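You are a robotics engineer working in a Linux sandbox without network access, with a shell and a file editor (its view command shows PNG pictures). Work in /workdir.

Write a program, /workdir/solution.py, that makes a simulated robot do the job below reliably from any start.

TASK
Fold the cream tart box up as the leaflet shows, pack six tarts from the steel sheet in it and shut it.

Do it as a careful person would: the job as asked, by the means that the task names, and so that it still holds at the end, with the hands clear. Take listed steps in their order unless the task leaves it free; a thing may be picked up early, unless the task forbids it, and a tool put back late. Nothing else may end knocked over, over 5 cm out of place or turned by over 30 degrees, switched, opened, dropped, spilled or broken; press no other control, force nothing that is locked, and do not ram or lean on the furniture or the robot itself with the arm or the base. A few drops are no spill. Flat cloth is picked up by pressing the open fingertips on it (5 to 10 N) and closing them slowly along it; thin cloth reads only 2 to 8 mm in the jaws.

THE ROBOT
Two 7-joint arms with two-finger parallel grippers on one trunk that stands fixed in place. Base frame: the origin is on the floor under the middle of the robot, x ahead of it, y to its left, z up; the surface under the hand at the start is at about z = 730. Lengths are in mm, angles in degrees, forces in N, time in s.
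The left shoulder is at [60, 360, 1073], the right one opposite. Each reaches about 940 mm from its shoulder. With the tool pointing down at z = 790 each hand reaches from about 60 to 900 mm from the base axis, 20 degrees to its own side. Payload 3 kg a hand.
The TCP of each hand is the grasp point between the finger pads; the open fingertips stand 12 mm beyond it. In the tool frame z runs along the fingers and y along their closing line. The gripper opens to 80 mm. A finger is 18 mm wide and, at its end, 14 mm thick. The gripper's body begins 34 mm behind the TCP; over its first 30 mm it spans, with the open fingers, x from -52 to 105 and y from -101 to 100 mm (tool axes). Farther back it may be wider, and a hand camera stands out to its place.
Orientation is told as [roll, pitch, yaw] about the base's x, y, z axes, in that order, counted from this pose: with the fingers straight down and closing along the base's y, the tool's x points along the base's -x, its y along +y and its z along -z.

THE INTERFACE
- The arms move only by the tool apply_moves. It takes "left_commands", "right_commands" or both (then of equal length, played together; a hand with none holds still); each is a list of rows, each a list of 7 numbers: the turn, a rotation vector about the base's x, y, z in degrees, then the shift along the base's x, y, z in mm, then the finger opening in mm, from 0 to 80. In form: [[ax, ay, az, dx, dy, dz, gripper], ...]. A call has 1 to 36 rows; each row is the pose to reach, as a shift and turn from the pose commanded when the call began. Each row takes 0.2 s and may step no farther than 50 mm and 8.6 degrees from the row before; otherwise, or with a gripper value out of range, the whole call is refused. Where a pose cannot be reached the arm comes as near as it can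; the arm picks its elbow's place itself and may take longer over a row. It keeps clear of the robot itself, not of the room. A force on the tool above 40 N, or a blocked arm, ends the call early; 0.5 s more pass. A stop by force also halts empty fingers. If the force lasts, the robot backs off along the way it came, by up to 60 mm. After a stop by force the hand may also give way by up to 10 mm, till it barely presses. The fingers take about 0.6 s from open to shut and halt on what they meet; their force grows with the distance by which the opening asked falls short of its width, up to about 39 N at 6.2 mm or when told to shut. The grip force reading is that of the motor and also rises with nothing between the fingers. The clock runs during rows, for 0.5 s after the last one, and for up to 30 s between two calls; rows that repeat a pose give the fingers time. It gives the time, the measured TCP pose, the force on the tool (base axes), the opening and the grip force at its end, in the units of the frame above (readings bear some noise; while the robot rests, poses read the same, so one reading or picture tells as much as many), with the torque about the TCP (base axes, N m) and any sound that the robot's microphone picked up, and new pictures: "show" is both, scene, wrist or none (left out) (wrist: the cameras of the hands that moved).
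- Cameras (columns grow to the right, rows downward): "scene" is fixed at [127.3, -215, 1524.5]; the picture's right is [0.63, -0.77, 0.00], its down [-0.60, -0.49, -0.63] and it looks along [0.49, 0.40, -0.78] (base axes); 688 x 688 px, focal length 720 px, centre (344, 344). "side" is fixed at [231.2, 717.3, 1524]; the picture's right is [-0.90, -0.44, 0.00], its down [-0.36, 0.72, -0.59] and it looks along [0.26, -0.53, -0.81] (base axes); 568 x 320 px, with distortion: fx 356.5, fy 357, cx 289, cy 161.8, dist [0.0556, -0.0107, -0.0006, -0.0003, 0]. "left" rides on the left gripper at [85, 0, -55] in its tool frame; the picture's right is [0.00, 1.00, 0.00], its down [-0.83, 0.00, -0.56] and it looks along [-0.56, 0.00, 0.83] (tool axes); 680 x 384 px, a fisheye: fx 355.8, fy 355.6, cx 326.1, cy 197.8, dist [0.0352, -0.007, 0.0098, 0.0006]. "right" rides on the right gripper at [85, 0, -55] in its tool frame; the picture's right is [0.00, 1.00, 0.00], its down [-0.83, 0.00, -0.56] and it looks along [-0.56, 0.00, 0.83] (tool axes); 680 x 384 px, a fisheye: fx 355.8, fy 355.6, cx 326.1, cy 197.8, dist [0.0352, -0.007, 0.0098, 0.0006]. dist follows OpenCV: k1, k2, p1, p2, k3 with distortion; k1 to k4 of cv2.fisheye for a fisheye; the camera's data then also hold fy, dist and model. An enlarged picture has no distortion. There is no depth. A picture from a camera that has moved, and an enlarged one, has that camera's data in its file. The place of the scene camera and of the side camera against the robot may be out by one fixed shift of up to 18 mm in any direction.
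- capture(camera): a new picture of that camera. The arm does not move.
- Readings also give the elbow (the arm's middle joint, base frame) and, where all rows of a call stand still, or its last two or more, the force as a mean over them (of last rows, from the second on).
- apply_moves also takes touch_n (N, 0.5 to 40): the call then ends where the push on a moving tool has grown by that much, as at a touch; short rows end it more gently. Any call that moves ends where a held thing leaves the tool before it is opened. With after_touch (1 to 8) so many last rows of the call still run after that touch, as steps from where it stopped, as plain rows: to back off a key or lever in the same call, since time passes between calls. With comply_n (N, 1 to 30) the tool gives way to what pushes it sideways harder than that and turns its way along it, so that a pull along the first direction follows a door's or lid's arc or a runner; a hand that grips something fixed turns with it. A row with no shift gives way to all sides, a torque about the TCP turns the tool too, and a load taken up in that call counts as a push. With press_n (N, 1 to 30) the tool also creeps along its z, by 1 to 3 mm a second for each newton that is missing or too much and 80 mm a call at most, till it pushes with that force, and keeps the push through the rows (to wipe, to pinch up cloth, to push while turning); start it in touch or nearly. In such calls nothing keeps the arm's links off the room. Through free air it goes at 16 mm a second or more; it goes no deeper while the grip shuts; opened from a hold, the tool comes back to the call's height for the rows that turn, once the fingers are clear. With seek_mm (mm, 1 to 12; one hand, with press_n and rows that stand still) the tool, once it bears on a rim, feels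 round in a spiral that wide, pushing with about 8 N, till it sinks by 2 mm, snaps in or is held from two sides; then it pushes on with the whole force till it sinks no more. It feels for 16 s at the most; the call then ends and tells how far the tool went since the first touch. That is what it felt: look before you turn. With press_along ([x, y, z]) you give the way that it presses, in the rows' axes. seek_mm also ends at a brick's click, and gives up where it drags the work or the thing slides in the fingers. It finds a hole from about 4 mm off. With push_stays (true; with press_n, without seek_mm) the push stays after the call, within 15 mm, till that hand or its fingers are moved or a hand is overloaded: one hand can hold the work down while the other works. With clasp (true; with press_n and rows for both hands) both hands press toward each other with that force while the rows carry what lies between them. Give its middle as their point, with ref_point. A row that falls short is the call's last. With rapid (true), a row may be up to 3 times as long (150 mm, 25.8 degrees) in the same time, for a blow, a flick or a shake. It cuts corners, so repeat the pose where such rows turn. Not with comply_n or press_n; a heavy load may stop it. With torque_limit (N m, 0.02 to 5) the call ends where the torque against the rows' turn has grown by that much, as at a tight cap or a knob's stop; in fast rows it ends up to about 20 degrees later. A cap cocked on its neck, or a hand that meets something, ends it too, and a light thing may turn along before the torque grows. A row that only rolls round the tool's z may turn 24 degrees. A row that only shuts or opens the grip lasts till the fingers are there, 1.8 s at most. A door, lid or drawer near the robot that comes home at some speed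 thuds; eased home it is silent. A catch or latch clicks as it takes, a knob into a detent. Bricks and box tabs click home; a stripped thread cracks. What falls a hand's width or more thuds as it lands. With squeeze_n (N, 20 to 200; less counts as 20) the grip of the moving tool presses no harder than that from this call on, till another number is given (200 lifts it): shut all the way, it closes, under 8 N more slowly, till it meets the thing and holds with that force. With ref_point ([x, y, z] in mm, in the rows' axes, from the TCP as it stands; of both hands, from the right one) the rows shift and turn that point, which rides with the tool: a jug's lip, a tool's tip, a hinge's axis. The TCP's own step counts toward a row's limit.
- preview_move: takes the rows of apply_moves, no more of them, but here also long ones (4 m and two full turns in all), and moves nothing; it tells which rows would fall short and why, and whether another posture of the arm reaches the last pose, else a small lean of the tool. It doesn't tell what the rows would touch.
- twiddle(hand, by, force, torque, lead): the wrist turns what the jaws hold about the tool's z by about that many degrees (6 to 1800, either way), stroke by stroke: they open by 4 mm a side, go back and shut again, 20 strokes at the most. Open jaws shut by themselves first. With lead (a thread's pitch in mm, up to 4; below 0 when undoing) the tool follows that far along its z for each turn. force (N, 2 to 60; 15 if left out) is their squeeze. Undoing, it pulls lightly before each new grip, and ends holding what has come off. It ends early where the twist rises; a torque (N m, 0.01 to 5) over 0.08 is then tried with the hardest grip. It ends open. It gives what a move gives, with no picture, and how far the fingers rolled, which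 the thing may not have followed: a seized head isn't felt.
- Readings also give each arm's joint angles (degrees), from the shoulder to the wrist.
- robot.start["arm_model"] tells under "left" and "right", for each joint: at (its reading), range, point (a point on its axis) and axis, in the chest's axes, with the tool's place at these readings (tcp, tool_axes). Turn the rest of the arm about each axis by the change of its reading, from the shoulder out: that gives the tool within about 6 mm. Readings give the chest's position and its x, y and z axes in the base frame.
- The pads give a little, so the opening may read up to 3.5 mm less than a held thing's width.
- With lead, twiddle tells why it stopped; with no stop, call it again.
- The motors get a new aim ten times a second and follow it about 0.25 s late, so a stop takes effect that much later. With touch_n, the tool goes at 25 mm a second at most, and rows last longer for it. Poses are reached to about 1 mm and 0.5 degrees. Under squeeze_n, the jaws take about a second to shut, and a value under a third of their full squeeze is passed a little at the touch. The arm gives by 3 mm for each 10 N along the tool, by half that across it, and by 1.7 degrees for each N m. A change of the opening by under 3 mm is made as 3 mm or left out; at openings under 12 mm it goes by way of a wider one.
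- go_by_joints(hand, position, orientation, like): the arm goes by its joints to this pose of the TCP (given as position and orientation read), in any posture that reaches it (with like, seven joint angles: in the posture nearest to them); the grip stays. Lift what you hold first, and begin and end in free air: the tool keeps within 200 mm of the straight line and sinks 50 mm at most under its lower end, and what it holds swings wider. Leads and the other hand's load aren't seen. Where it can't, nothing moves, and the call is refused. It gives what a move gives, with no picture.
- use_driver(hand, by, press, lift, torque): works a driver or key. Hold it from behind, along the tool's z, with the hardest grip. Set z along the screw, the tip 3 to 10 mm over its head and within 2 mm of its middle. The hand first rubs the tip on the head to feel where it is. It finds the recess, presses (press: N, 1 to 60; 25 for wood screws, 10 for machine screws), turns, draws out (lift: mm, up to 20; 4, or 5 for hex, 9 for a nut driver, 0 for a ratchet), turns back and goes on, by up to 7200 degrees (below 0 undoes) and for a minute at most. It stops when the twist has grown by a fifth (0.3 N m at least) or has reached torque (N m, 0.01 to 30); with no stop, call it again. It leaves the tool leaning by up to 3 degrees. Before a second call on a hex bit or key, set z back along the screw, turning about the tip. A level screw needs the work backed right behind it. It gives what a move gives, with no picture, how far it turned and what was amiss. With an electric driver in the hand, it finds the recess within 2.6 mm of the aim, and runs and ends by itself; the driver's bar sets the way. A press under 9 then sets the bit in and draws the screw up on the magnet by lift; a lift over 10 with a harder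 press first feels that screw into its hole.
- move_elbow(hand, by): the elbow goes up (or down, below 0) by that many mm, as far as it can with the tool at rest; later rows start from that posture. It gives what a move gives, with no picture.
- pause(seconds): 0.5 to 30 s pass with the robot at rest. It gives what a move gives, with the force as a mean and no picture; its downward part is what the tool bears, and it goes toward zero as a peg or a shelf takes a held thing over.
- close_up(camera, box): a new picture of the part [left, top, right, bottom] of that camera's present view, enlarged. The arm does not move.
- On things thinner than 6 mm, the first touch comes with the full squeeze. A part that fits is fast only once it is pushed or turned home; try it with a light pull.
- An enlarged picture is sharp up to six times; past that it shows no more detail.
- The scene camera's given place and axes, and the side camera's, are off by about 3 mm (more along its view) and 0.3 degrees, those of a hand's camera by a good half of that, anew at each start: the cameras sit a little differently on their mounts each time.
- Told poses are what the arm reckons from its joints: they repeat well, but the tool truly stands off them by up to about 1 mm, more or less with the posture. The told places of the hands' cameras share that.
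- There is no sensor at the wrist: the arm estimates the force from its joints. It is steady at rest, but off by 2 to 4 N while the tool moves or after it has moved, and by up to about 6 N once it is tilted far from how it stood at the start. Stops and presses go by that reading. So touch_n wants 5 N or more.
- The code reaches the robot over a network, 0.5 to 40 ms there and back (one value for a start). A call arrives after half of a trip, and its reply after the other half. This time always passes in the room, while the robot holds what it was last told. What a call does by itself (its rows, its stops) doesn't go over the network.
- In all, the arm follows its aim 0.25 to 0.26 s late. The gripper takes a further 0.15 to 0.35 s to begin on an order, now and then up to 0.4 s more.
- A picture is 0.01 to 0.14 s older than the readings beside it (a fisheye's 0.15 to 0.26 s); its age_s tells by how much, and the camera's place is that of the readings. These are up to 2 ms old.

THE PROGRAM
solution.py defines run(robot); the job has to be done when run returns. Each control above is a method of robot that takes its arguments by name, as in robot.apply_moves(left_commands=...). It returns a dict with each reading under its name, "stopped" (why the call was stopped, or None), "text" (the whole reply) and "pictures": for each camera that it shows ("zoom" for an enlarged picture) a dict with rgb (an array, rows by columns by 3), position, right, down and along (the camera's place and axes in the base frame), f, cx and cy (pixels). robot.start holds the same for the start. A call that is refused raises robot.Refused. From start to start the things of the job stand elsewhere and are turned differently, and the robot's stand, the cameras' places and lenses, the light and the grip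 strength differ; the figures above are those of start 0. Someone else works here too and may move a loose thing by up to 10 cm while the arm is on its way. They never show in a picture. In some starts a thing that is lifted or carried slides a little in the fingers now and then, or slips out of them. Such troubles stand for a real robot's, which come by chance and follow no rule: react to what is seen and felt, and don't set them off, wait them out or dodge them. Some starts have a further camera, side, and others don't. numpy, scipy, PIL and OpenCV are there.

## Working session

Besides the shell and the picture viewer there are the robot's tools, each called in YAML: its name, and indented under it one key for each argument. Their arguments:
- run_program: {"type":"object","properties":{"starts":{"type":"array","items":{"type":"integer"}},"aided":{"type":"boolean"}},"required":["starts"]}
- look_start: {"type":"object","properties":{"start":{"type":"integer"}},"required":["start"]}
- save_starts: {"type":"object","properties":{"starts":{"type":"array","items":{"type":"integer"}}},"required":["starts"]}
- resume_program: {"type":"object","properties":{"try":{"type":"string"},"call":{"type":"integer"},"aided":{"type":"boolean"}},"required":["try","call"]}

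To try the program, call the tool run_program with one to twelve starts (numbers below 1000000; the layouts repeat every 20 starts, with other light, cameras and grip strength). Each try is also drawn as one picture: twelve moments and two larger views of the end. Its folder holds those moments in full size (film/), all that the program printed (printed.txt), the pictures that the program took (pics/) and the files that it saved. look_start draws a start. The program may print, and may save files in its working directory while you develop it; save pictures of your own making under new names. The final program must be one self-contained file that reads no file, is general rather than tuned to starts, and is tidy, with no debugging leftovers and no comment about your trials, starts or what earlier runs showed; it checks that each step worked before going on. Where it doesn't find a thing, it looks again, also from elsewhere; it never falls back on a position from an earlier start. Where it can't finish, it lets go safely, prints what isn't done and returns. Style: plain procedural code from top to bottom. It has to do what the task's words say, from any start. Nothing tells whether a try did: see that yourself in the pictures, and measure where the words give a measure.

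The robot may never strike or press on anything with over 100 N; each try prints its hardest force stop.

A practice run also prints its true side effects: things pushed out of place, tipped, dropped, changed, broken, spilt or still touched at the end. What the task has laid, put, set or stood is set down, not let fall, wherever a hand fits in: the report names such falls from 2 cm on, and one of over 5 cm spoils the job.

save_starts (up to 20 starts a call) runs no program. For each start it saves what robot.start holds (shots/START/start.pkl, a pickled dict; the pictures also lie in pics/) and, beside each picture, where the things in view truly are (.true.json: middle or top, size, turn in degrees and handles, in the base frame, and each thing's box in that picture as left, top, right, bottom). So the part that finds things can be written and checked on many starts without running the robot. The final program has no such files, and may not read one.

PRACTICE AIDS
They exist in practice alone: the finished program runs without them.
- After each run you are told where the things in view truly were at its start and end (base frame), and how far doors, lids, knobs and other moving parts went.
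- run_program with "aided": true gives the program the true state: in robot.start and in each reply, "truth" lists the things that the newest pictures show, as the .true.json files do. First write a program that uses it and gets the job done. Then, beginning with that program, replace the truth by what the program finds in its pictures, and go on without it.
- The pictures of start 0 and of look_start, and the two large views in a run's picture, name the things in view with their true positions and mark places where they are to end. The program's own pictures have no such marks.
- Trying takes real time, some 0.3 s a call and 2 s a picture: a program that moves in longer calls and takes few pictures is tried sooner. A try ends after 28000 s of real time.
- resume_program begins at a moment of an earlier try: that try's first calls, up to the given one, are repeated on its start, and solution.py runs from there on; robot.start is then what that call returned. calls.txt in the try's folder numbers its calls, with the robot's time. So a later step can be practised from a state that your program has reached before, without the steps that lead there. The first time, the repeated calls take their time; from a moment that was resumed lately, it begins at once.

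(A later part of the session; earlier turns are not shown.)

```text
truly, at the start (base frame, mm): cream tart box middle [543.0, 277.0, 731.0], turned 11.0 degrees; tart middle [590.0, 5.0, 744.0], turned -94.0 degrees; cream tart box inside top [542.0, 278.0, 733.0], turned 11.0 degrees; tart middle [645.0, -84.0, 744.0], turned -119.0 degrees; tart middle [628.0, -154.0, 744.0], turned -169.0 degrees; tart middle [662.0, -13.0, 744.0], turned -69.0 degrees; tart middle [573.0, -66.0, 744.0], turned -144.0 degrees; tart middle [556.0, -137.0, 744.0], turned 166.0 degrees; leaflet middle [798.0, 309.0, 863.0], turned -91.0 degrees; cream tart box right side middle [655.0, 299.0, 731.0], turned to 0.0 degrees (shut 90.0, open 0.0); cream tart box right front ear middle [675.0, 199.0, 731.0], turned to -0.0 degrees (shut 90.0, open 0.0); basket middle [555.0, -325.0, 748.0], turned -90.0 degrees; cream tart box front wall middle [562.0, 179.0, 731.0], turned to -0.0 degrees (shut 90.0, open 0.0); cream tart box wall top middle [567.0, 154.0, 731.0], turned to -0.0 degrees (shut 90.0, open 0.0); cream tart box inner wall middle [572.0, 129.0, 731.0], turned to 0.0 degrees (shut 90.0, open 0.0); cream tart box right back ear middle [635.0, 396.0, 731.0], turned to 0.0 degrees (shut 90.0, open 0.0)
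truly, at the end (base frame, mm): cream tart box middle [469.0, 224.0, 731.0], turned 12.0 degrees; tart middle [418.0, 242.0, 743.0], turned -97.0 degrees; cream tart box inside top [469.0, 226.0, 733.0], turned 12.0 degrees; tart middle [462.0, 252.0, 743.0], turned -72.0 degrees; tart middle [508.0, 261.0, 743.0], turned -148.0 degrees; tart middle [426.0, 195.0, 743.0], turned -122.0 degrees; tart middle [473.0, 203.0, 743.0], turned 163.0 degrees; tart middle [518.0, 213.0, 743.0], turned -172.0 degrees; cream tart box wall top middle [485.0, 152.0, 777.0], turned to 86.9 degrees (shut 90.0, open 0.0); cream tart box lid middle [468.0, 231.0, 776.0], turned to 92.9 degrees (shut 90.0, open 0.0); cream tart box lid flap middle [483.0, 161.0, 758.0], turned to 86.6 degrees (shut 90.0, open 0.0); cream tart box inner wall middle [484.0, 156.0, 755.0], turned to 92.2 degrees (shut 90.0, open 0.0); cream tart box front wall middle [485.0, 149.0, 754.0], turned to 89.4 degrees (shut 90.0, open 0.0); cream tart box left front ear middle [423.0, 139.0, 754.0], turned to 89.6 degrees (shut 90.0, open 0.0); cream tart box left lid wing middle [384.0, 211.0, 759.0], turned to 92.0 degrees (shut 90.0, open 0.0); cream tart box left side middle [380.0, 205.0, 754.0], turned to 90.0 degrees (shut 90.0, open 0.0)
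truly, parts that move: cream tart box right side turns from 90 (shut) to 0 (open) degrees: 0 at the start, 0 to 145.1 on the way, 89.4 at the end; cream tart box right front ear turns from 90 (shut) to 0 (open) degrees: -0 at the start, -25.4 to 153.1 on the way, 89.6 at the end; cream tart box front wall turns from 90 (shut) to 0 (open) degrees: -0 at the start, -0 to 90.6 on the way, 89.4 at the end; cream tart box wall top turns from 90 (shut) to 0 (open) degrees: -0 at the start, -0.1 to 97.5 on the way, 86.9 at the end; cream tart box inner wall turns from 90 (shut) to 0 (open) degrees: 0 at the start, 0 to 108.5 on the way, 92.2 at the end; cream tart box right back ear turns from 90 (shut) to 0 (open) degrees: 0 at the start, -25.4 to 150.2 on the way, 89.3 at the end; cream tart box lid turns from 90 (shut) to 0 (open) degrees: 0 at the start, -0.1 to 92.9 on the way, 92.9 at the end; cream tart box back wall turns from 90 (shut) to 0 (open) degrees: -0 at the start, -0.2 to 90.6 on the way, 87.2 at the end
Trouble: stopped in row 7 (left hand): the force on the tool passed its limit at 40 N (the readings are from after the stop); the commanded pose is now the measured one
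The box is folded, packed and shut.

start 1019: the program ran to its end; ended at 1014 s after 580 calls; force stops 1, the hardest at 40 N; side effects: none; picture: runs/133_start1019/film.png
truly, at the start (base frame, mm): cream tart box middle [542.0, 249.0, 731.0], turned 26.0 degrees; tart middle [640.0, -108.0, 744.0], turned 172.0 degrees; cream tart box inside top [542.0, 250.0, 733.0], turned 26.0 degrees; tart middle [558.0, -44.0, 744.0], turned 97.0 degrees; tart middle [713.0, -98.0, 744.0], turned -138.0 degrees; tart middle [631.0, -34.0, 744.0], turned 147.0 degrees; tart middle [703.0, -25.0, 744.0], turned -163.0 degrees; tart middle [568.0, -117.0, 744.0], turned 122.0 degrees; steel sheet middle [636.0, -71.0, 734.0], turned -83.0 degrees; basket middle [605.0, -325.0, 748.0], turned -90.0 degrees; cream tart box left front ear middle [485.0, 107.0, 731.0], turned to -0.0 degrees (shut 90.0, open 0.0); cream tart box front wall middle [586.0, 160.0, 731.0], turned to -0.0 degrees (shut 90.0, open 0.0); cream tart box left side middle [440.0, 199.0, 731.0], turned to 0.0 degrees (shut 90.0, open 0.0); cream tart box wall top middle [597.0, 136.0, 731.0], turned to -0.0 degrees (shut 90.0, open 0.0); cream tart box inner wall middle [608.0, 113.0, 731.0], turned to 0.0 degrees (shut 90.0, open 0.0); cream tart box left back ear middle [397.0, 288.0, 731.0], turned to 0.0 degrees (shut 90.0, open 0.0)
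truly, at the end (base frame, mm): cream tart box middle [461.0, 166.0, 731.0], turned 2.0 degrees; cream tart box inside top [461.0, 167.0, 733.0], turned 2.0 degrees; tart middle [460.0, 145.0, 743.0], turned 175.0 degrees; tart middle [507.0, 146.0, 743.0], turned 124.0 degrees; cream tart box wall top middle [464.0, 92.0, 777.0], turned to 86.5 degrees (shut 90.0, open 0.0); cream tart box lid middle [461.0, 173.0, 774.0], turned to 94.8 degrees (shut 90.0, open 0.0); cream tart box inner wall middle [463.0, 96.0, 755.0], turned to 92.6 degrees (shut 90.0, open 0.0); cream tart box front wall middle [464.0, 89.0, 754.0], turned to 89.4 degrees (shut 90.0, open 0.0); cream tart box lid flap middle [463.0, 100.0, 753.0], turned to 84.8 degrees (shut 90.0, open 0.0); cream tart box left front ear middle [401.0, 90.0, 753.0], turned to 89.6 degrees (shut 90.0, open 0.0); cream tart box right front ear middle [527.0, 95.0, 754.0], turned to 89.6 degrees (shut 90.0, open 0.0); cream tart box left lid wing middle [374.0, 167.0, 757.0], turned to 92.5 degrees (shut 90.0, open 0.0); cream tart box left side middle [370.0, 162.0, 754.0], turned to 91.1 degrees (shut 90.0, open 0.0); cream tart box right lid wing middle [547.0, 174.0, 757.0], turned to 90.8 degrees (shut 90.0, open 0.0); cream tart box right side middle [552.0, 169.0, 754.0], turned to 89.6 degrees (shut 90.0, open 0.0); cream tart box back wall middle [458.0, 243.0, 754.0], turned to 87.3 degrees (shut 90.0, open 0.0)
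truly, parts that move: cream tart box left front ear turns from 90 (shut) to 0 (open) degrees: -0 at the start, -27.9 to 142.8 on the way, 89.6 at the end; cream tart box front wall turns from 90 (shut) to 0 (open) degrees: -0 at the start, -0 to 90.6 on the way, 89.4 at the end; cream tart box left side turns from 90 (shut) to 0 (open) degrees: 0 at the start, -0.1 to 146.4 on the way, 91.1 at the end; cream tart box wall top turns from 90 (shut) to 0 (open) degrees: -0 at the start, -0.1 to 97.5 on the way, 86.5 at the end; cream tart box inner wall turns from 90 (shut) to 0 (open) degrees: 0 at the start, 0 to 109.7 on the way, 92.6 at the end; cream tart box left back ear turns from 90 (shut) to 0 (open) degrees: 0 at the start, -27.9 to 149.3 on the way, 89.4 at the end; cream tart box lid turns from 90 (shut) to 0 (open) degrees: -0 at the start, -0.2 to 94.8 on the way, 94.8 at the end; cream tart box back wall turns from 90 (shut) to 0 (open) degrees: -0 at the start, -0.7 to 90.5 on the way, 87.3 at the end
The box is folded, packed and shut.

start 1020: the program ran to its end; ended at 1101 s after 601 calls; force stops 0; side effects: none; picture: runs/133_start1020/film.png
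truly, at the start (base frame, mm): cream tart box middle [540.0, 284.0, 731.0], turned -22.0 degrees; tart middle [479.0, 15.0, 744.0], turned 94.0 degrees; cream tart box inside top [541.0, 286.0, 733.0], turned -22.0 degrees; tart middle [557.0, -53.0, 744.0], turned 169.0 degrees; tart middle [484.0, -59.0, 744.0], turned 119.0 degrees; tart middle [630.0, -48.0, 744.0], turned -141.0 degrees; tart middle [624.0, 26.0, 744.0], turned -166.0 degrees; tart middle [552.0, 20.0, 744.0], turned 144.0 degrees; basket middle [605.0, -275.0, 748.0], turned -90.0 degrees; steel sheet middle [554.0, -16.0, 734.0], turned -86.0 degrees; cream tart box left side middle [434.0, 327.0, 731.0], turned to 0.0 degrees (shut 90.0, open 0.0); cream tart box left front ear middle [396.0, 233.0, 731.0], turned to -0.0 degrees (shut 90.0, open 0.0); cream tart box left back ear middle [472.0, 418.0, 731.0], turned to 0.0 degrees (shut 90.0, open 0.0); cream tart box front wall middle [502.0, 192.0, 731.0], turned to -0.0 degrees (shut 90.0, open 0.0); cream tart box back wall middle [577.0, 376.0, 731.0], turned to -0.0 degrees (shut 90.0, open 0.0); cream tart box wall top middle [493.0, 168.0, 731.0], turned to -0.0 degrees (shut 90.0, open 0.0)
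truly, at the end (base frame, mm): cream tart box middle [539.0, 183.0, 731.0], turned 15.0 degrees; tart middle [486.0, 199.0, 743.0], turned -165.0 degrees; cream tart box inside top [539.0, 184.0, 733.0], turned 15.0 degrees; tart middle [531.0, 211.0, 743.0], turned 145.0 degrees; tart middle [577.0, 222.0, 743.0], turned 93.0 degrees; tart middle [498.0, 152.0, 743.0], turned -141.0 degrees; tart middle [544.0, 163.0, 743.0], turned 170.0 degrees; tart middle [589.0, 176.0, 743.0], turned 119.0 degrees; cream tart box wall top middle [558.0, 112.0, 777.0], turned to 85.5 degrees (shut 90.0, open 0.0); cream tart box lid middle [537.0, 189.0, 773.0], turned to 94.4 degrees (shut 90.0, open 0.0); cream tart box inner wall middle [557.0, 115.0, 755.0], turned to 93.5 degrees (shut 90.0, open 0.0); cream tart box left front ear middle [497.0, 96.0, 754.0], turned to 89.6 degrees (shut 90.0, open 0.0); cream tart box front wall middle [559.0, 109.0, 754.0], turned to 89.4 degrees (shut 90.0, open 0.0); cream tart box lid flap middle [556.0, 120.0, 752.0], turned to 85.4 degrees (shut 90.0, open 0.0); cream tart box left lid wing middle [455.0, 165.0, 756.0], turned to 92.0 degrees (shut 90.0, open 0.0); cream tart box left side middle [451.0, 159.0, 754.0], turned to 89.8 degrees (shut 90.0, open 0.0)
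truly, parts that move: cream tart box left side turns from 90 (shut) to 0 (open) degrees: 0 at the start, -0.1 to 145.8 on the way, 89.8 at the end; cream tart box left front ear turns from 90 (shut) to 0 (open) degrees: -0 at the start, -27.4 to 144.9 on the way, 89.6 at the end; cream tart box left back ear turns from 90 (shut) to 0 (open) degrees: 0 at the start, -27.3 to 142.4 on the way, 89.4 at the end; cream tart box front wall turns from 90 (shut) to 0 (open) degrees: -0 at the start, -0 to 90.6 on the way, 89.4 at the end; cream tart box back wall turns from 90 (shut) to 0 (open) degrees: -0 at the start, -0.6 to 90.6 on the way, 88.2 at the end; cream tart box wall top turns from 90 (shut) to 0 (open) degrees: -0 at the start, -0.1 to 97.5 on the way, 85.5 at the end; cream tart box left lid wing turns from 90 (shut) to 0 (open) degrees: 0 at the start, 0 to 154.2 on the way, 92 at the end; cream tart box lid turns from 90 (shut) to 0 (open) degrees: 0 at the start, -0.4 to 94.4 on the way, 94.4 at the end
The box is folded, packed and shut.

start 1021: the program ran to its end; ended at 1004 s after 589 calls; force stops 0; side effects: none; picture: runs/133_start1021/film.png
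truly, at the start (base frame, mm): cream tart box middle [488.0, 308.0, 731.0], turned 43.0 degrees; tart middle [587.0, 66.0, 744.0], turned -149.0 degrees; cream tart box inside top [487.0, 310.0, 733.0], turned 43.0 degrees; tart middle [451.0, 14.0, 744.0], turned 111.0 degrees; tart middle [477.0, -55.0, 744.0], turned 136.0 degrees; tart middle [545.0, -29.0, 744.0], turned -174.0 degrees; tart middle [519.0, 40.0, 744.0], turned 161.0 degrees; tart middle [613.0, -3.0, 744.0], turned -124.0 degrees; steel sheet middle [532.0, 5.0, 734.0], turned -69.0 degrees; cream tart box right side middle [572.0, 386.0, 731.0], turned to 0.0 degrees (shut 90.0, open 0.0); cream tart box right back ear middle [505.0, 458.0, 731.0], turned to 0.0 degrees (shut 90.0, open 0.0); cream tart box back wall middle [421.0, 382.0, 731.0], turned to -0.0 degrees (shut 90.0, open 0.0); basket middle [505.0, -275.0, 748.0], turned -90.0 degrees; leaflet middle [765.0, 374.0, 863.0], turned -91.0 degrees; cream tart box right front ear middle [641.0, 311.0, 731.0], turned to -0.0 degrees (shut 90.0, open 0.0); cream tart box front wall middle [555.0, 235.0, 731.0], turned to -0.0 degrees (shut 90.0, open 0.0)
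truly, at the end (base frame, mm): cream tart box middle [486.0, 223.0, 731.0], turned 16.0 degrees; tart middle [433.0, 237.0, 743.0], turned 177.0 degrees; cream tart box inside top [485.0, 225.0, 733.0], turned 16.0 degrees; tart middle [479.0, 251.0, 743.0], turned -148.0 degrees; tart middle [525.0, 263.0, 743.0], turned 111.0 degrees; tart middle [447.0, 191.0, 743.0], turned -124.0 degrees; tart middle [493.0, 203.0, 743.0], turned -173.0 degrees; tart middle [538.0, 216.0, 743.0], turned 137.0 degrees; cream tart box wall top middle [505.0, 152.0, 777.0], turned to 87.0 degrees (shut 90.0, open 0.0); cream tart box lid middle [484.0, 230.0, 773.0], turned to 95.2 degrees (shut 90.0, open 0.0); cream tart box inner wall middle [504.0, 156.0, 755.0], turned to 92.1 degrees (shut 90.0, open 0.0); cream tart box left front ear middle [445.0, 135.0, 754.0], turned to 89.6 degrees (shut 90.0, open 0.0); cream tart box front wall middle [506.0, 149.0, 754.0], turned to 89.3 degrees (shut 90.0, open 0.0); cream tart box lid flap middle [503.0, 160.0, 752.0], turned to 84.4 degrees (shut 90.0, open 0.0); cream tart box left lid wing middle [401.0, 205.0, 756.0], turned to 91.6 degrees (shut 90.0, open 0.0); cream tart box left side middle [397.0, 198.0, 754.0], turned to 89.9 degrees (shut 90.0, open 0.0)
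truly, parts that move: cream tart box right side turns from 90 (shut) to 0 (open) degrees: 0 at the start, 0 to 144.3 on the way, 89.7 at the end; cream tart box right back ear turns from 90 (shut) to 0 (open) degrees: 0 at the start, -23.2 to 145.7 on the way, 89.4 at the end; cream tart box back wall turns from 90 (shut) to 0 (open) degrees: -0 at the start, -0.6 to 90.6 on the way, 87.4 at the end; cream tart box right front ear turns from 90 (shut) to 0 (open) degrees: -0 at the start, -23.2 to 154.3 on the way, 89.6 at the end; cream tart box front wall turns from 90 (shut) to 0 (open) degrees: -0 at the start, -0 to 90.6 on the way, 89.3 at the end; cream tart box right lid wing turns from 90 (shut) to 0 (open) degrees: 0 at the start, 0 to 154.1 on the way, 91.9 at the end; cream tart box lid turns from 90 (shut) to 0 (open) degrees: -0 at the start, -0 to 95.2 on the way, 95.2 at the end; cream tart box left back ear turns from 90 (shut) to 0 (open) degrees: 0 at the start, -37 to 148.8 on the way, 89.4 at the end
Trouble: the box seems to have moved
Trouble: another tart lies in the way of the fingers
The box is folded, packed and shut.

start 1022: the program ran to its end; ended at 1101 s after 622 calls; force stops 0; side effects: none; picture: runs/133_start1022/film.png
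truly, at the start (base frame, mm): cream tart box middle [468.0, 257.0, 731.0], turned -9.0 degrees; tart middle [393.0, -11.0, 744.0], turned -17.0 degrees; cream tart box inside top [468.0, 259.0, 733.0], turned -9.0 degrees; tart middle [317.0, -82.0, 744.0], turned 8.0 degrees; tart middle [390.0, -85.0, 744.0], turned -42.0 degrees; tart middle [320.0, -8.0, 744.0], turned 33.0 degrees; tart middle [466.0, -15.0, 744.0], turned -67.0 degrees; tart middle [463.0, -88.0, 744.0], turned -92.0 degrees; leaflet middle [750.0, 259.0, 863.0], turned -95.0 degrees; cream tart box right side middle [581.0, 239.0, 731.0], turned to 0.0 degrees (shut 90.0, open 0.0); cream tart box right back ear middle [596.0, 336.0, 731.0], turned to 0.0 degrees (shut 90.0, open 0.0); cream tart box back wall middle [484.0, 355.0, 731.0], turned to -0.0 degrees (shut 90.0, open 0.0); cream tart box right front ear middle [565.0, 138.0, 731.0], turned to -0.0 degrees (shut 90.0, open 0.0); basket middle [455.0, -325.0, 748.0], turned -90.0 degrees; cream tart box right lid wing middle [602.0, 434.0, 731.0], turned to 0.0 degrees (shut 90.0, open 0.0); cream tart box front wall middle [452.0, 159.0, 731.0], turned to -0.0 degrees (shut 90.0, open 0.0)
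truly, at the end (base frame, mm): cream tart box middle [436.0, 247.0, 731.0], turned 14.0 degrees; tart middle [384.0, 262.0, 743.0], turned -20.0 degrees; cream tart box inside top [436.0, 248.0, 733.0], turned 14.0 degrees; tart middle [431.0, 273.0, 743.0], turned -69.0 degrees; tart middle [477.0, 284.0, 743.0], turned 80.0 degrees; tart middle [397.0, 215.0, 743.0], turned 7.0 degrees; tart middle [443.0, 226.0, 743.0], turned -44.0 degrees; tart middle [488.0, 237.0, 743.0], turned -93.0 degrees; cream tart box wall top middle [453.0, 175.0, 777.0], turned to 87.0 degrees (shut 90.0, open 0.0); cream tart box lid middle [434.0, 253.0, 777.0], turned to 92.6 degrees (shut 90.0, open 0.0); cream tart box lid flap middle [451.0, 183.0, 759.0], turned to 86.8 degrees (shut 90.0, open 0.0); cream tart box inner wall middle [452.0, 179.0, 755.0], turned to 92.1 degrees (shut 90.0, open 0.0); cream tart box front wall middle [454.0, 172.0, 754.0], turned to 89.4 degrees (shut 90.0, open 0.0); cream tart box left front ear middle [392.0, 160.0, 754.0], turned to 89.6 degrees (shut 90.0, open 0.0); cream tart box left lid wing middle [351.0, 230.0, 760.0], turned to 91.0 degrees (shut 90.0, open 0.0); cream tart box left side middle [347.0, 225.0, 754.0], turned to 90.2 degrees (shut 90.0, open 0.0)
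truly, parts that move: cream tart box right side turns from 90 (shut) to 0 (open) degrees: 0 at the start, 0 to 145.7 on the way, 89.5 at the end; cream tart box right back ear turns from 90 (shut) to 0 (open) degrees: 0 at the start, -27.1 to 147.4 on the way, 89.4 at the end; cream tart box back wall turns from 90 (shut) to 0 (open) degrees: -0 at the start, -0.3 to 90.6 on the way, 87.2 at the end; cream tart box right front ear turns from 90 (shut) to 0 (open) degrees: -0 at the start, -27.1 to 147.7 on the way, 89.6 at the end; cream tart box right lid wing turns from 90 (shut) to 0 (open) degrees: 0 at the start, 0 to 153.7 on the way, 91.6 at the end; cream tart box front wall turns from 90 (shut) to 0 (open) degrees: -0 at the start, -0 to 90.6 on the way, 89.4 at the end; cream tart box lid turns from 90 (shut) to 0 (open) degrees: 0 at the start, -0.1 to 92.6 on the way, 92.6 at the end; cream tart box left lid wing turns from 90 (shut) to 0 (open) degrees: 0 at the start, -0.1 to 152.6 on the way, 91 at the end
The box is folded, packed and shut.

start 1023: the program ran to its end; ended at 1030 s after 592 calls; force stops 0; side effects: none; picture: runs/133_start1023/film.png
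truly, at the start (base frame, mm): cream tart box middle [471.0, 222.0, 731.0], turned -12.0 degrees; tart middle [473.0, -105.0, 744.0], turned -87.0 degrees; cream tart box inside top [472.0, 224.0, 733.0], turned -12.0 degrees; tart middle [327.0, -112.0, 744.0], turned 13.0 degrees; tart middle [400.0, -108.0, 744.0], turned -37.0 degrees; tart middle [323.0, -38.0, 744.0], turned 38.0 degrees; tart middle [396.0, -34.0, 744.0], turned -12.0 degrees; tart middle [469.0, -31.0, 744.0], turned -62.0 degrees; cream tart box back wall middle [491.0, 319.0, 731.0], turned to -0.0 degrees (shut 90.0, open 0.0); cream tart box left side middle [359.0, 245.0, 731.0], turned to 0.0 degrees (shut 90.0, open 0.0); cream tart box left back ear middle [380.0, 342.0, 731.0], turned to 0.0 degrees (shut 90.0, open 0.0); cream tart box right side middle [583.0, 199.0, 731.0], turned to 0.0 degrees (shut 90.0, open 0.0); cream tart box right back ear middle [603.0, 296.0, 731.0], turned to 0.0 degrees (shut 90.0, open 0.0); cream tart box front wall middle [451.0, 125.0, 731.0], turned to -0.0 degrees (shut 90.0, open 0.0); cream tart box lid middle [510.0, 411.0, 731.0], turned to 0.0 degrees (shut 90.0, open 0.0); cream tart box wall top middle [446.0, 100.0, 731.0], turned to -0.0 degrees (shut 90.0, open 0.0)
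truly, at the end (base frame, mm): cream tart box middle [520.0, 191.0, 731.0], turned 15.0 degrees; tart middle [467.0, 206.0, 743.0], turned -61.0 degrees; cream tart box inside top [519.0, 193.0, 733.0], turned 15.0 degrees; tart middle [511.0, 218.0, 743.0], turned -11.0 degrees; tart middle [557.0, 230.0, 743.0], turned 38.0 degrees; tart middle [480.0, 157.0, 743.0], turned -88.0 degrees; tart middle [525.0, 170.0, 743.0], turned -36.0 degrees; tart middle [570.0, 182.0, 743.0], turned 13.0 degrees; cream tart box wall top middle [540.0, 120.0, 777.0], turned to 86.4 degrees (shut 90.0, open 0.0); cream tart box lid middle [518.0, 198.0, 776.0], turned to 93.0 degrees (shut 90.0, open 0.0); cream tart box lid flap middle [537.0, 128.0, 758.0], turned to 86.5 degrees (shut 90.0, open 0.0); cream tart box inner wall middle [538.0, 124.0, 755.0], turned to 92.7 degrees (shut 90.0, open 0.0); cream tart box left front ear middle [479.0, 104.0, 754.0], turned to 89.6 degrees (shut 90.0, open 0.0); cream tart box front wall middle [540.0, 117.0, 754.0], turned to 89.4 degrees (shut 90.0, open 0.0); cream tart box left lid wing middle [435.0, 172.0, 759.0], turned to 90.1 degrees (shut 90.0, open 0.0); cream tart box left side middle [432.0, 167.0, 754.0], turned to 89.9 degrees (shut 90.0, open 0.0)
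truly, parts that move: cream tart box back wall turns from 90 (shut) to 0 (open) degrees: -0 at the start, -0.2 to 90.6 on the way, 87.2 at the end; cream tart box left side turns from 90 (shut) to 0 (open) degrees: 0 at the start, -0.1 to 144.9 on the way, 89.9 at the end; cream tart box left back ear turns from 90 (shut) to 0 (open) degrees: 0 at the start, -24.9 to 150.6 on the way, 89.4 at the end; cream tart box right side turns from 90 (shut) to 0 (open) degrees: 0 at the start, 0 to 145.1 on the way, 89.4 at the end; cream tart box right back ear turns from 90 (shut) to 0 (open) degrees: 0 at the start, -25.2 to 146.4 on the way, 89.3 at the end; cream tart box front wall turns from 90 (shut) to 0 (open) degrees: -0 at the start, -0 to 90.6 on the way, 89.4 at the end; cream tart box lid turns from 90 (shut) to 0 (open) degrees: 0 at the start, 0 to 93 on the way, 93 at the end; cream tart box wall top turns from 90 (shut) to 0 (open) degrees: -0 at the start, -0.1 to 97.5 on the way, 86.4 at the end
The box is folded, packed and shut.
```

```bash
cd /workdir && ls runs/133_start1012 runs/133_start1012/film && cat > t18b.py <<'EOF'
import sys,glob,os,cv2,numpy as np
run=sys.argv[1]
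ds=sorted(glob.glob('runs/%s_start*'%run))
A=[];B=[]
for d in ds:
    fs=sorted(glob.glob(d+'/pics/*.png'),key=lambda f:int(os.path.basename(f).split('_')[0]))
    def tile(f,crop):
        im=cv2.imread(f); im=im[crop[1]:crop[3],crop[0]:crop[2]]; im=cv2.resize(im,(400,300),interpolation=cv2.INTER_AREA)
        cv2.putText(im,d.split('start')[1]+' '+os.path.basename(f),(4,16),0,0.55,(0,255,255),1); return im
    A.append(tile(fs[-6],(84,0,596,384))); B.append(tile(fs[-1],(84,0,596,384)))
for L,n in ((A,'a'),(B,'b')):
    L+=[L[0]*0]*(-len(L)%4)
    cv2.imwrite('/tmp/sheet_%s.png'%n,np.vstack([np.hstack(L[i:i+4]) for i in range(0,len(L),4)]))
EOF
python3 t18b.py 133
```

```text
runs/133_start1012:
calls.txt
film
film.png
pics
printed.txt
solution.py

runs/133_start1012/film:
00_0s.png
01_49s.png
02_75s.png
03_135s.png
04_207s.png
05_278s.png
06_384s.png
07_482s.png
08_661s.png
09_922s.png
10_1023s.png
11_1162s.png
```

View /tmp/sheet_a.png

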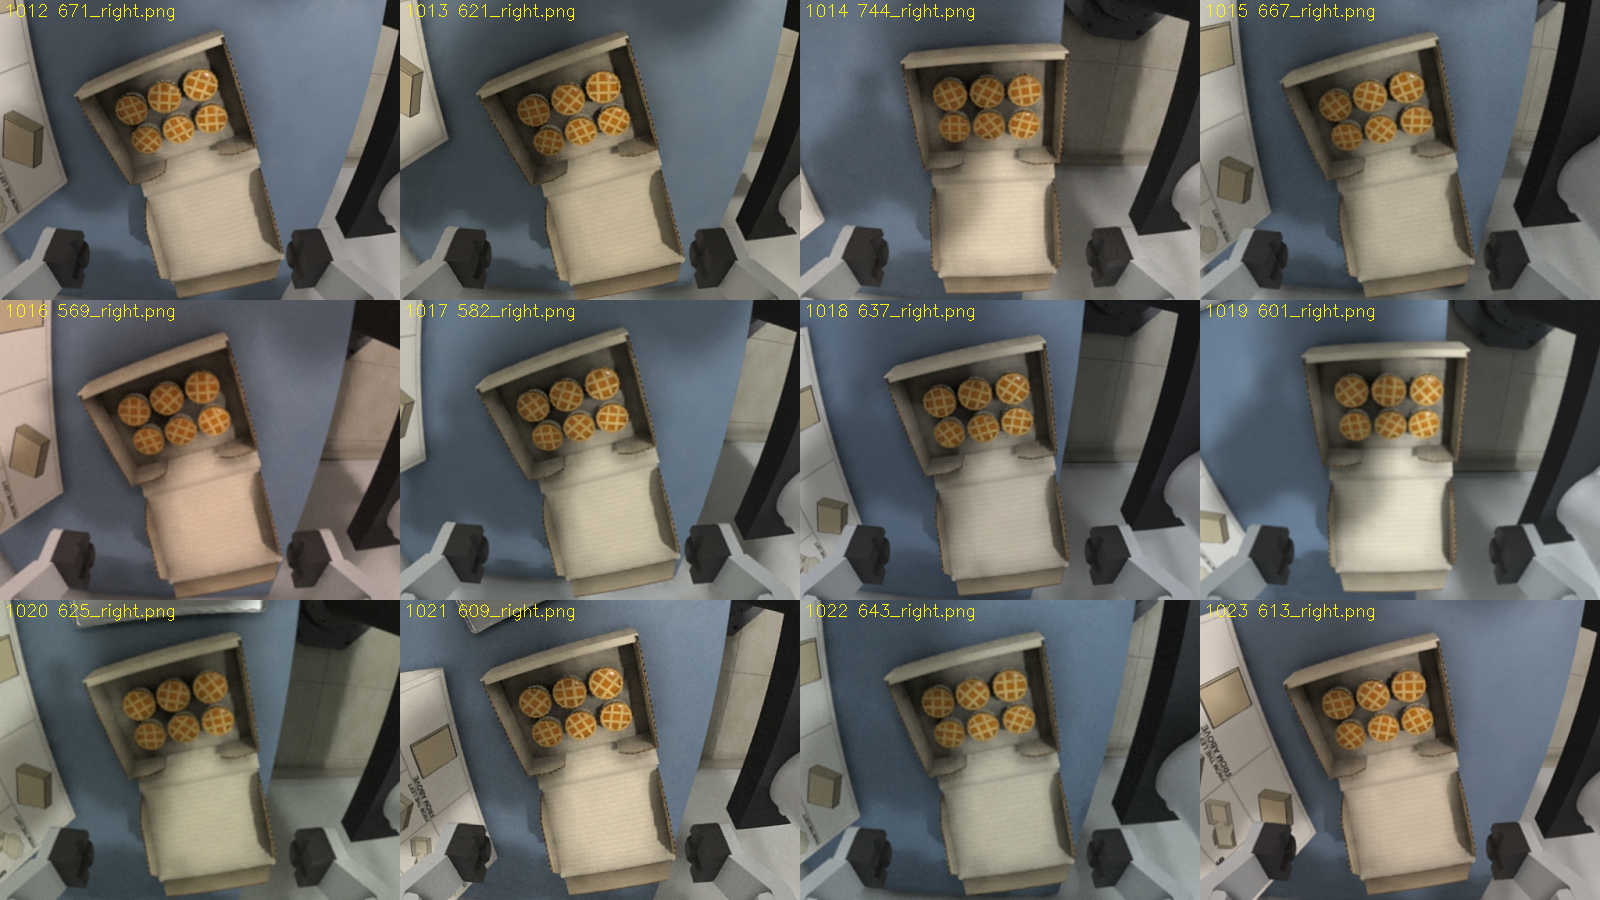

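View /tmp/sheet_b.png

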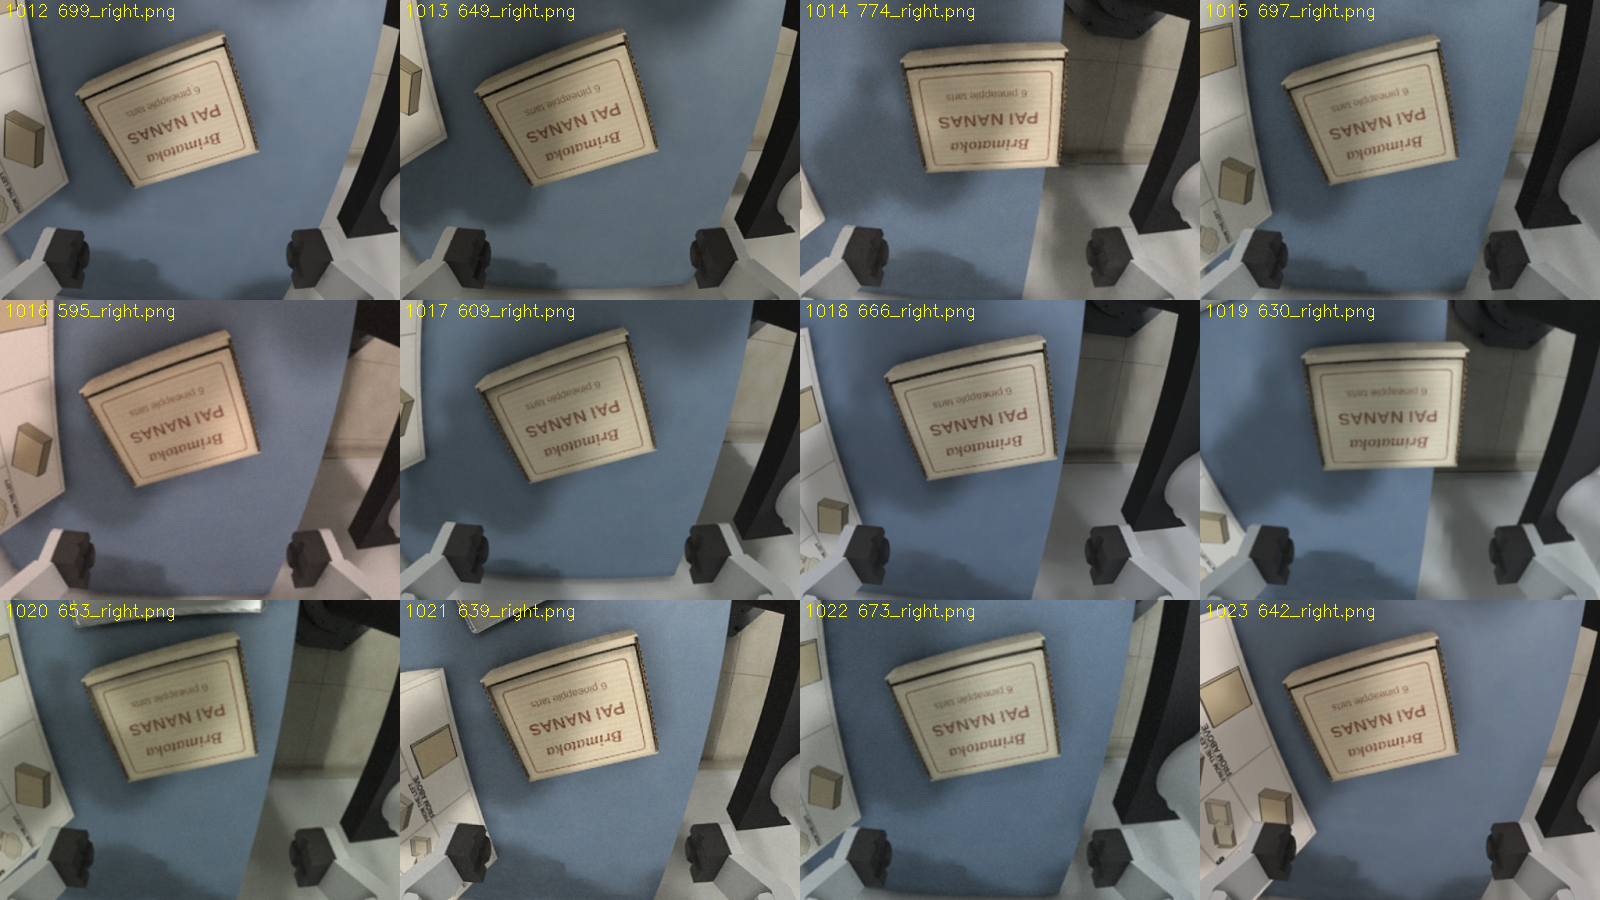

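```bash
cd /workdir && cp solution.py old/solution_run133.py; cat src/c_plan.py; sed -n 235,346p src/b_vision.py
```

```text
# ---------------------------------------------------------------- where there is room to work

HAND_BODY = np.array([(x, y, -34) for x in (-32, 32) for y in (-101, 0, 101)]
                     + [(105, -18, -40), (105, 18, -40), (-52, 0, -40)], float)
STAND_FRONT, STAND_TOP = 165.0, 740.0
UPPER_ARM, FOREARM, FOREARM_BEND, WRIST_OFFSET = 326.6, 392.8, 12.1, 88.0
BALL_RADII = np.array([42, 33, 53, 55, 55, 60, 64, 64])
SHOULDER_BALLS = (((0, 0, 0), 100), ((15, 85, 0), 80))
TILTS = (0, 26)
ORIGIN = {'x': 0.0, 'y': 0.0, 'yaw': 0.0}


def leaflet_distance(points):
    x, y, yaw = S['leaflet']
    dx, dy, height = points[..., 0] - x, points[..., 1] - y, points[..., 2] - TABLE
    depth, across = dx * cos(yaw) + dy * sin(yaw), dy * cos(yaw) - dx * sin(yaw)
    return np.maximum(np.maximum(height * sin(20) - depth * cos(20), abs(across) - 210), height - 265)


def sheet_distance(points):
    (x, y), (length, width), yaw = S['sheet']
    dx, dy = points[..., 0] - x, points[..., 1] - y
    along, across = dx * cos(yaw) + dy * sin(yaw), dy * cos(yaw) - dx * sin(yaw)
    return np.maximum(np.maximum(abs(along) - length / 2, abs(across) - width / 2) - 46, (points[..., 2] - TABLE - S['sheet top']) * 3)


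def clearance(points):
    """How far sets of points keep from the leaflet, the sheet with its tarts and the wall."""
    return np.minimum(np.minimum(leaflet_distance(points), sheet_distance(points)), S['wall'] - points[..., 1]).min(-1)


def placed(points, places):
    """Points of the box frame in the base frame, for each of many places (x, y, yaw) of the box."""
    points = np.asarray(points, np.float32)
    x, y, yaw = np.asarray(places, np.float32).T[..., None]
    c, s = cos(yaw), sin(yaw)
    return np.stack(np.broadcast_arrays(x + points[:, 0] * c - points[:, 1] * s,
                                        y + points[:, 0] * s + points[:, 1] * c, points[:, 2] + TABLE), -1)


def box_margin(places):
    """Room around the box as it is folded now, with its base well on the table."""
    corners = np.vstack(list(panel_corners({**S['box'], **ORIGIN}).values()))
    hull = cv2.convexHull(corners[:, :2].astype(np.float32))[:, 0]
    rim = np.vstack([np.linspace(a, b, int(np.linalg.norm(b - a) / 60) + 1, endpoint=False)
                     for a, b in zip(hull, np.roll(hull, -1, 0))])
    points = placed(np.c_[rim, np.zeros(len(rim))], places)
    on_table = placed([(0, 0, 0), (0, 70, 0)], places)[..., 0].min(1) - S['edge'] - 35
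    return np.min([clearance(points), points[..., 0].min(1) - STAND_FRONT, on_table], 0)


def units(vectors):
    return vectors / np.linalg.norm(vectors, axis=-1, keepdims=True)


def dot(a, b):
    return (a * b).sum(-1, keepdims=True)


def arm_shape(hand, tcp, axes, tilt):
    """The arm at each of many hand poses, with its elbow up or tilted outward by an angle.

    Gives the elbow, balls that stand for forearm, wrist and hand, and how far the joints keep from their ends.
    """
    shoulder, down = S['shoulder'][hand], axes[..., 2]
    wrist = tcp + axes @ WRIST
    home = units(shoulder - wrist - down * dot(shoulder - wrist, down))
    swing = np.zeros((len(tcp), 1))
    for step in (45, 22.5, 11, 6, 3, 0):
        back = home * cos(swing) + np.cross(down, home) * sin(swing)
        end, right = wrist + WRIST_OFFSET * back, np.cross(back, down)
        span = np.linalg.norm(end - shoulder, axis=-1, keepdims=True)
        line = (end - shoulder) / span
        level = units(np.cross(Z, line))
        up = np.cross(line, level) * cos(tilt) + level * sin(tilt * SIDE[hand])
        bend = np.degrees(np.arccos(np.clip((span ** 2 + FOREARM ** 2 - UPPER_ARM ** 2) / (2 * span * FOREARM), -1, 1)))
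        forearm = up * sin(bend + FOREARM_BEND) - line * cos(bend + FOREARM_BEND)
        swing -= step * np.sign(dot(forearm, right))
    balls = [end + 86 * right, end + 86 * right + 70 * forearm, end - 15 * right, wrist - 36 * down, wrist + 64 * down,
             end + 230 * forearm, tcp + axes @ (25, 35, -67), tcp + axes @ (25, -35, -67)]
    twist = np.degrees(np.arctan2(dot(axes[..., 0], right), dot(axes[..., 0], back)))
    spare = [715 - span, np.hypot(*(end - shoulder).T[:2])[:, None] - 218, 80 - abs(swing),
             160 - abs(wrapped(twist * SIDE[hand] + 45))]
    return end + FOREARM * (up * sin(bend) - line * cos(bend)), np.stack(balls, 1), np.min(spare, 0)[:, 0]


def stance_margin(stance, places, tilt):
    """Room and reach for the arms, with their hands at poses of the box frame and the left elbow tilted."""
    margins, arms = [], []
    for hand, (tcp, axes, opening) in stance.items():
        fingers = [(0, side * (opening / 2 + 14), TIP[2]) for side in (-1, 1)]
        points = placed(tcp + np.vstack([fingers, HAND_BODY]) @ axes.T, places)
        frame = placed(np.vstack([tcp, tcp + axes.T]), places)
        elbow, balls, spare = arm_shape(hand, frame[:, 0], (frame[:, 1:] - frame[:, :1]).swapaxes(1, 2), tilt * (hand == 'left'))
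        arms.append(balls)
        margins += [clearance(points), np.maximum(points[..., 0] - STAND_FRONT, 3 * (points[..., 2] - STAND_TOP - 10)).min(1) - 20,
                    spare, S['wall'] - elbow[:, 1] - 80,
                    (np.minimum(leaflet_distance(balls), S['wall'] - balls[..., 1]) - BALL_RADII)[:, :6].min(1)]
        for offset, radius in SHOULDER_BALLS:
            centre = S['shoulder'][OTHER[hand]] + np.multiply(offset, (1, SIDE[hand], 1))
            margins.append((np.linalg.norm(balls - centre, axis=-1) - BALL_RADII).min(1) - radius)
        if (tcp + axes @ TIP)[2] < 5:
            margins.append(points[:, :2, 0].min(1) - S['edge'])
    if len(arms) == 2:
        apart = np.linalg.norm(arms[0][:, :, None] - arms[1][:, None], axis=-1) - BALL_RADII - BALL_RADII[:, None]
        margins.append(apart.min((1, 2)) - 15)
    return np.min(margins, 0)


def work_margin(stances, places, tilt=0):
    """The least room that the box and the arms have at each place. A stance gives a pose for one or both hands."""
    places = np.asarray(places)
    margins = box_margin(places)
    for stance in stances:
        hopeful = margins > max(min(margins.max(), 0) - 40, -100)
        if hopeful.any():
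            margins[hopeful] = np.minimum(margins[hopeful], stance_margin(stance, places[hopeful], tilt))
    return margins


def box_place():
    return np.array([S['box'][name] for name in PLACE])


def lattice(low, high, steps):
    return np.stack(np.meshgrid(*[np.arange(a, b + 1, s) for a, b, s in zip(low, high, steps)], indexing='ij'), -1)


def tilted_margins(stances, places):
    """Room for the stances at each tilt of the left elbow, where more than 20 mm counts no more and a tilt costs some."""
    return np.array([np.minimum(work_margin(stances, places, tilt), 20) - 0.35 * tilt for tilt in TILTS])


def step_margin(stances, yaws, places):
    """Room for a step with the box's turn in a range, away from places where the arms have fallen short."""
    places = np.asarray(places)
    shunned = [np.linalg.norm((places - place) * [1, 1, 3], axis=1) - 40 for place in S['shunned']]
    turn = 20 + 1.5 * np.minimum(places[:, 2] - yaws[0], yaws[1] - places[:, 2])
    return np.min([tilted_margins(stances, places).max(0), turn, *shunned], 0)


def best_place(stances, later, yaws):
    """A near place with room for the stances, if possible also for the later ones, and how much room that is."""
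    places = lattice((S['edge'] + 40, -40, yaws[0] - 10), (S['edge'] + 400, 400, yaws[1] + 10), (15, 15, 5)).reshape(-1, 3)
    for _ in range(2):
        margins = step_margin(stances, yaws, places)
        near_best = margins > margins.max() - 12
        places, margins = places[near_best], margins[near_best]
        worth = (margins + 0.4 * np.maximum(tilted_margins(later, places).max(0), -20)
                 - 0.02 * np.linalg.norm((places - box_place()) * [1, 1, 3], axis=1))
        place, margin = places[worth.argmax()], margins[worth.argmax()]
        places = place + lattice((-12, -12, -4), (12, 12, 4), (3, 3, 1)).reshape(-1, 3)
    return place, margin


def plan_path(goal, stances):
    """Closely spaced places from the box's own to the goal, along the way that has the most room."""
    start, steps = box_place(), np.array([10, 10, 4.0])
    low = np.minimum(start, goal) - [110, 110, 12]
    places = lattice(low, np.maximum(start, goal) + [110, 110, 12], steps)
    index = np.arange(places[..., 0].size).reshape(places.shape[:3])
    places = places.reshape(-1, 3)
    cost = 1 + (np.maximum(0, 22 - work_margin(stances, places)) / 6) ** 2
    sources, targets, weights = [], [], []
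    for step in list(np.ndindex(3, 3, 3))[:13]:
        step = np.array(step) - 1
        a = index[tuple(slice(max(0, -d), n - max(0, d)) for d, n in zip(step, index.shape))].ravel()
        b = index[tuple(slice(max(0, d), n - max(0, -d)) for d, n in zip(step, index.shape))].ravel()
        sources.append(a)
        targets.append(b)
        weights.append(np.linalg.norm(step) * (cost[a] + cost[b]))
    graph = csr_matrix((np.concatenate(weights), (np.concatenate(sources), np.concatenate(targets))), (len(places),) * 2)
    first, last = (index[tuple(np.round((p - low) / steps).astype(int))] for p in (start, goal))
    toward_goal = dijkstra(graph, directed=False, indices=last, return_predecessors=True)[1]
    nodes = [first]
    while nodes[-1] != last:
        nodes.append(toward_goal[nodes[-1]])
    path = np.vstack([start, places[nodes[1:-1]], goal])
    for _ in range(3):
        path[1:-1] = (path[:-2] + 2 * path[1:-1] + path[2:]) / 4
    return path
    points = np.concatenate([places, np.full(places.shape[:-1] + (1,), TABLE + height)], -1)
    place = camera(view)
    ahead = (points - place[0]) @ place[1][:, 2] > 15
    return np.where(ahead, sample(view[key].astype(np.float32), project(place, points), outside), outside)


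def correlate(image, kernel):
    return cv2.filter2D(image.astype(np.float32), -1, kernel.astype(np.float32), borderType=cv2.BORDER_CONSTANT)


def search(views, box, yaws):
    """The place where the box's shadow on the table covers most card and has most mat around it."""
    maps = [(from_above(view, 'card'), from_above(view, 'mat')) for view in views]
    best = (-np.inf, box)
    for yaw in yaws:
        corners = panel_corners({**box, 'yaw': yaw}).values()
        score = 0
        for view, (card, mat) in zip(views, maps):
            eye = camera(view)[0]
            shadows = [eye + (c - eye) * (eye[2] - TABLE) / np.maximum(eye[2] - c[:, 2:], 40) for c in corners]
            shape = filled([((s[:, :2] - [box['x'], box['y']]) / CELL + 90)[:, ::-1] for s in shadows], (181, 181))
            ring = cv2.dilate(shape, np.ones((7, 7), np.uint8)) - shape
            score = score + correlate(card, shape - 3.0 * ring) + correlate(mat, 3.0 * ring - 2.0 * shape)
        if score.max() > best[0]:
            x, y = GRID[np.unravel_index(score.argmax(), score.shape)]
            best = score.max(), {**box, 'x': x, 'y': y, 'yaw': float(yaw)}
    return best[1]


def over_table(view, pixels):
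    """Whether pixels look at the table rather than past its edge, where the floor may have the colour of card."""
    eye, axes = camera(view)
    rays = (pixels - CENTRE) / FOCAL @ axes.T[:2] + axes[:, 2]
    return eye[0] + rays[..., 0] * (TABLE - eye[2]) / np.minimum(rays[..., 2], -1e-3) > S.get('edge', 0) + 12


def contradiction(views, box):
    """The share of the model's outline that the pictures clearly show to be elsewhere."""
    wrong = right = 0
    for view in views:
        _, _, spots, normals = outline_points(view, box)
        if len(spots):
            inner, outer = sample(view['warmth'], spots[:, None] + normals[:, None] * [[-4], [4]], 0.6).T
            wrong += ((inner < 0.3) | ((outer > 0.95) & (outer < 1.5) & over_table(view, spots))).sum()
            right += ((inner > 0.8) & (outer < 0.3)).sum()
    return wrong / max(wrong + right, 1)


def scan_hinges(views, box, choices):
    """Of several sets of hinge angles, the first that covers about as much card and as little mat as any."""
    pixels = np.indices(SIZE).T
    worth = [(view['card'] & over_table(view, pixels)) - 2.0 * view['mat'] for view in views]
    scores = []
    for choice in choices:
        corners = panel_corners({**box, **choice}).values()
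        scores.append(sum((filled([project(camera(view), c) for c in corners], SIZE) * w).sum()
                          for view, w in zip(views, worth)))
    return {**box, **choices[int(np.argmax(np.array(scores) > max(scores) - 150))]}


def find_tarts(view, height=22.5):
    """The middles of the round pastry tops in a view. Tops that touch are told apart by their cores."""
    places = view['position'][:2] - 400 + np.indices((800, 800)).transpose(1, 2, 0)
    pastry = (from_above(view, 'warmth', places, height) > 1.75).astype(np.uint8)
    pastry = cv2.morphologyEx(pastry, cv2.MORPH_CLOSE, np.ones((3, 3), np.uint8))
    outlines = cv2.findContours(pastry, cv2.RETR_LIST, cv2.CHAIN_APPROX_NONE)[0]
    cv2.drawContours(pastry, [outline for outline in outlines if cv2.contourArea(outline) < 300], -1, 1, cv2.FILLED)
    cores = (cv2.distanceTransform(pastry, cv2.DIST_L2, 5) > 13).astype(np.uint8)
    points, tarts = places[pastry > 0], []
    for core in cv2.findContours(cores, cv2.RETR_EXTERNAL, cv2.CHAIN_APPROX_NONE)[0]:
        (column, row), radius = cv2.minEnclosingCircle(core)
        distances = np.linalg.norm(points - places[round(row), round(column)], axis=1)
        if 3 < radius < 14 and (distances < 19).sum() > 960 and (abs(distances - 27) < 2).sum() < 380:
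            tarts.append(points[distances < 24].mean(0))
    return tarts


def mat_map(views):
    """Where the mat shows from above in any of the views."""
    mat = np.max([from_above(view, 'mat') for view in views], 0) > 0.9
    return cv2.morphologyEx(mat.astype(np.uint8), cv2.MORPH_OPEN, np.ones((3, 3), np.uint8)) > 0


def find_bounds(views):
    """Find the table's near edge, the wall to the left and the mat's end to the right."""
    mat = mat_map(views)
    columns, rows = mat.sum(0) > 25, mat.sum(1) > 25
    if not columns.any() or not rows.any():
        raise Trouble('the mat is not in view')
    S['edge'] = np.percentile(GRID[mat.argmax(0)[columns], 0, 0], 25) - CELL / 2
    S['mat end'] = np.percentile(GRID[0, mat.argmax(1)[rows], 1], 20)
    S['wall'] = max(620, np.percentile(GRID[0, -1 - mat[:, ::-1].argmax(1)[rows], 1], 80))


def find_leaflet(views):
    """Find the leaflet's foot as a long straight gap in the mat."""
    mat = mat_map(views)
    blank = filled([((c[:, :2] - GRID[0, 0]) / CELL)[:, ::-1] for c in panel_corners(S['box']).values()], mat.shape[::-1])
    known = cv2.dilate(blank, np.ones((3, 3), np.uint8)) > 0
    known |= sheet_distance(np.dstack([GRID, np.full(mat.shape, TABLE)])) < 4
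    seen = np.max([from_above(view, 'seen') for view in views], 0) > 0.9
    evidence = np.where(mat | known, 1.0, -1.0 * seen) * (GRID[..., 0] > S['edge'] + 150)
    offsets = (np.indices((141, 141)).transpose(1, 2, 0) - 70) * CELL
    best = -np.inf
    for yaw in np.arange(-40, 41, 2.0):
        depth, across = offsets @ [cos(yaw), sin(yaw)], abs(offsets @ [-sin(yaw), cos(yaw)])
        stand = (depth > 0) & (depth < 40) & (across < 210)
        around = (depth > -40) & (depth < 40) & (across < 250) & ~stand
        score = correlate(evidence, around - 1.5 * stand)
        if score.max() > best:
            best = score.max()
            S['leaflet'] = (*GRID[np.unravel_index(score.argmax(), score.shape)], yaw)
```

```bash
cd /workdir && head -5 runs/133_start1013/calls.txt; for s in 1013 1018 1019; do echo == $s; grep -n -i "stop\|force" runs/133_start$s/calls.txt | head; done; cat fn.sh
```

```text
1 3.8 s apply_moves
2 5.1 s go_by_joints
3 5.1 s capture
4 5.2 s capture
5 9.4 s apply_moves
== 1013
== 1018
== 1019
m () 
{ 
    awk -v a=$2 -v b=$3 '$1>=a && $1<=b' runs/$1/moves.txt | sed -e 's/  */ /g' -e 's/\[ /[/g' | cut -c1-170;
    echo
}
```

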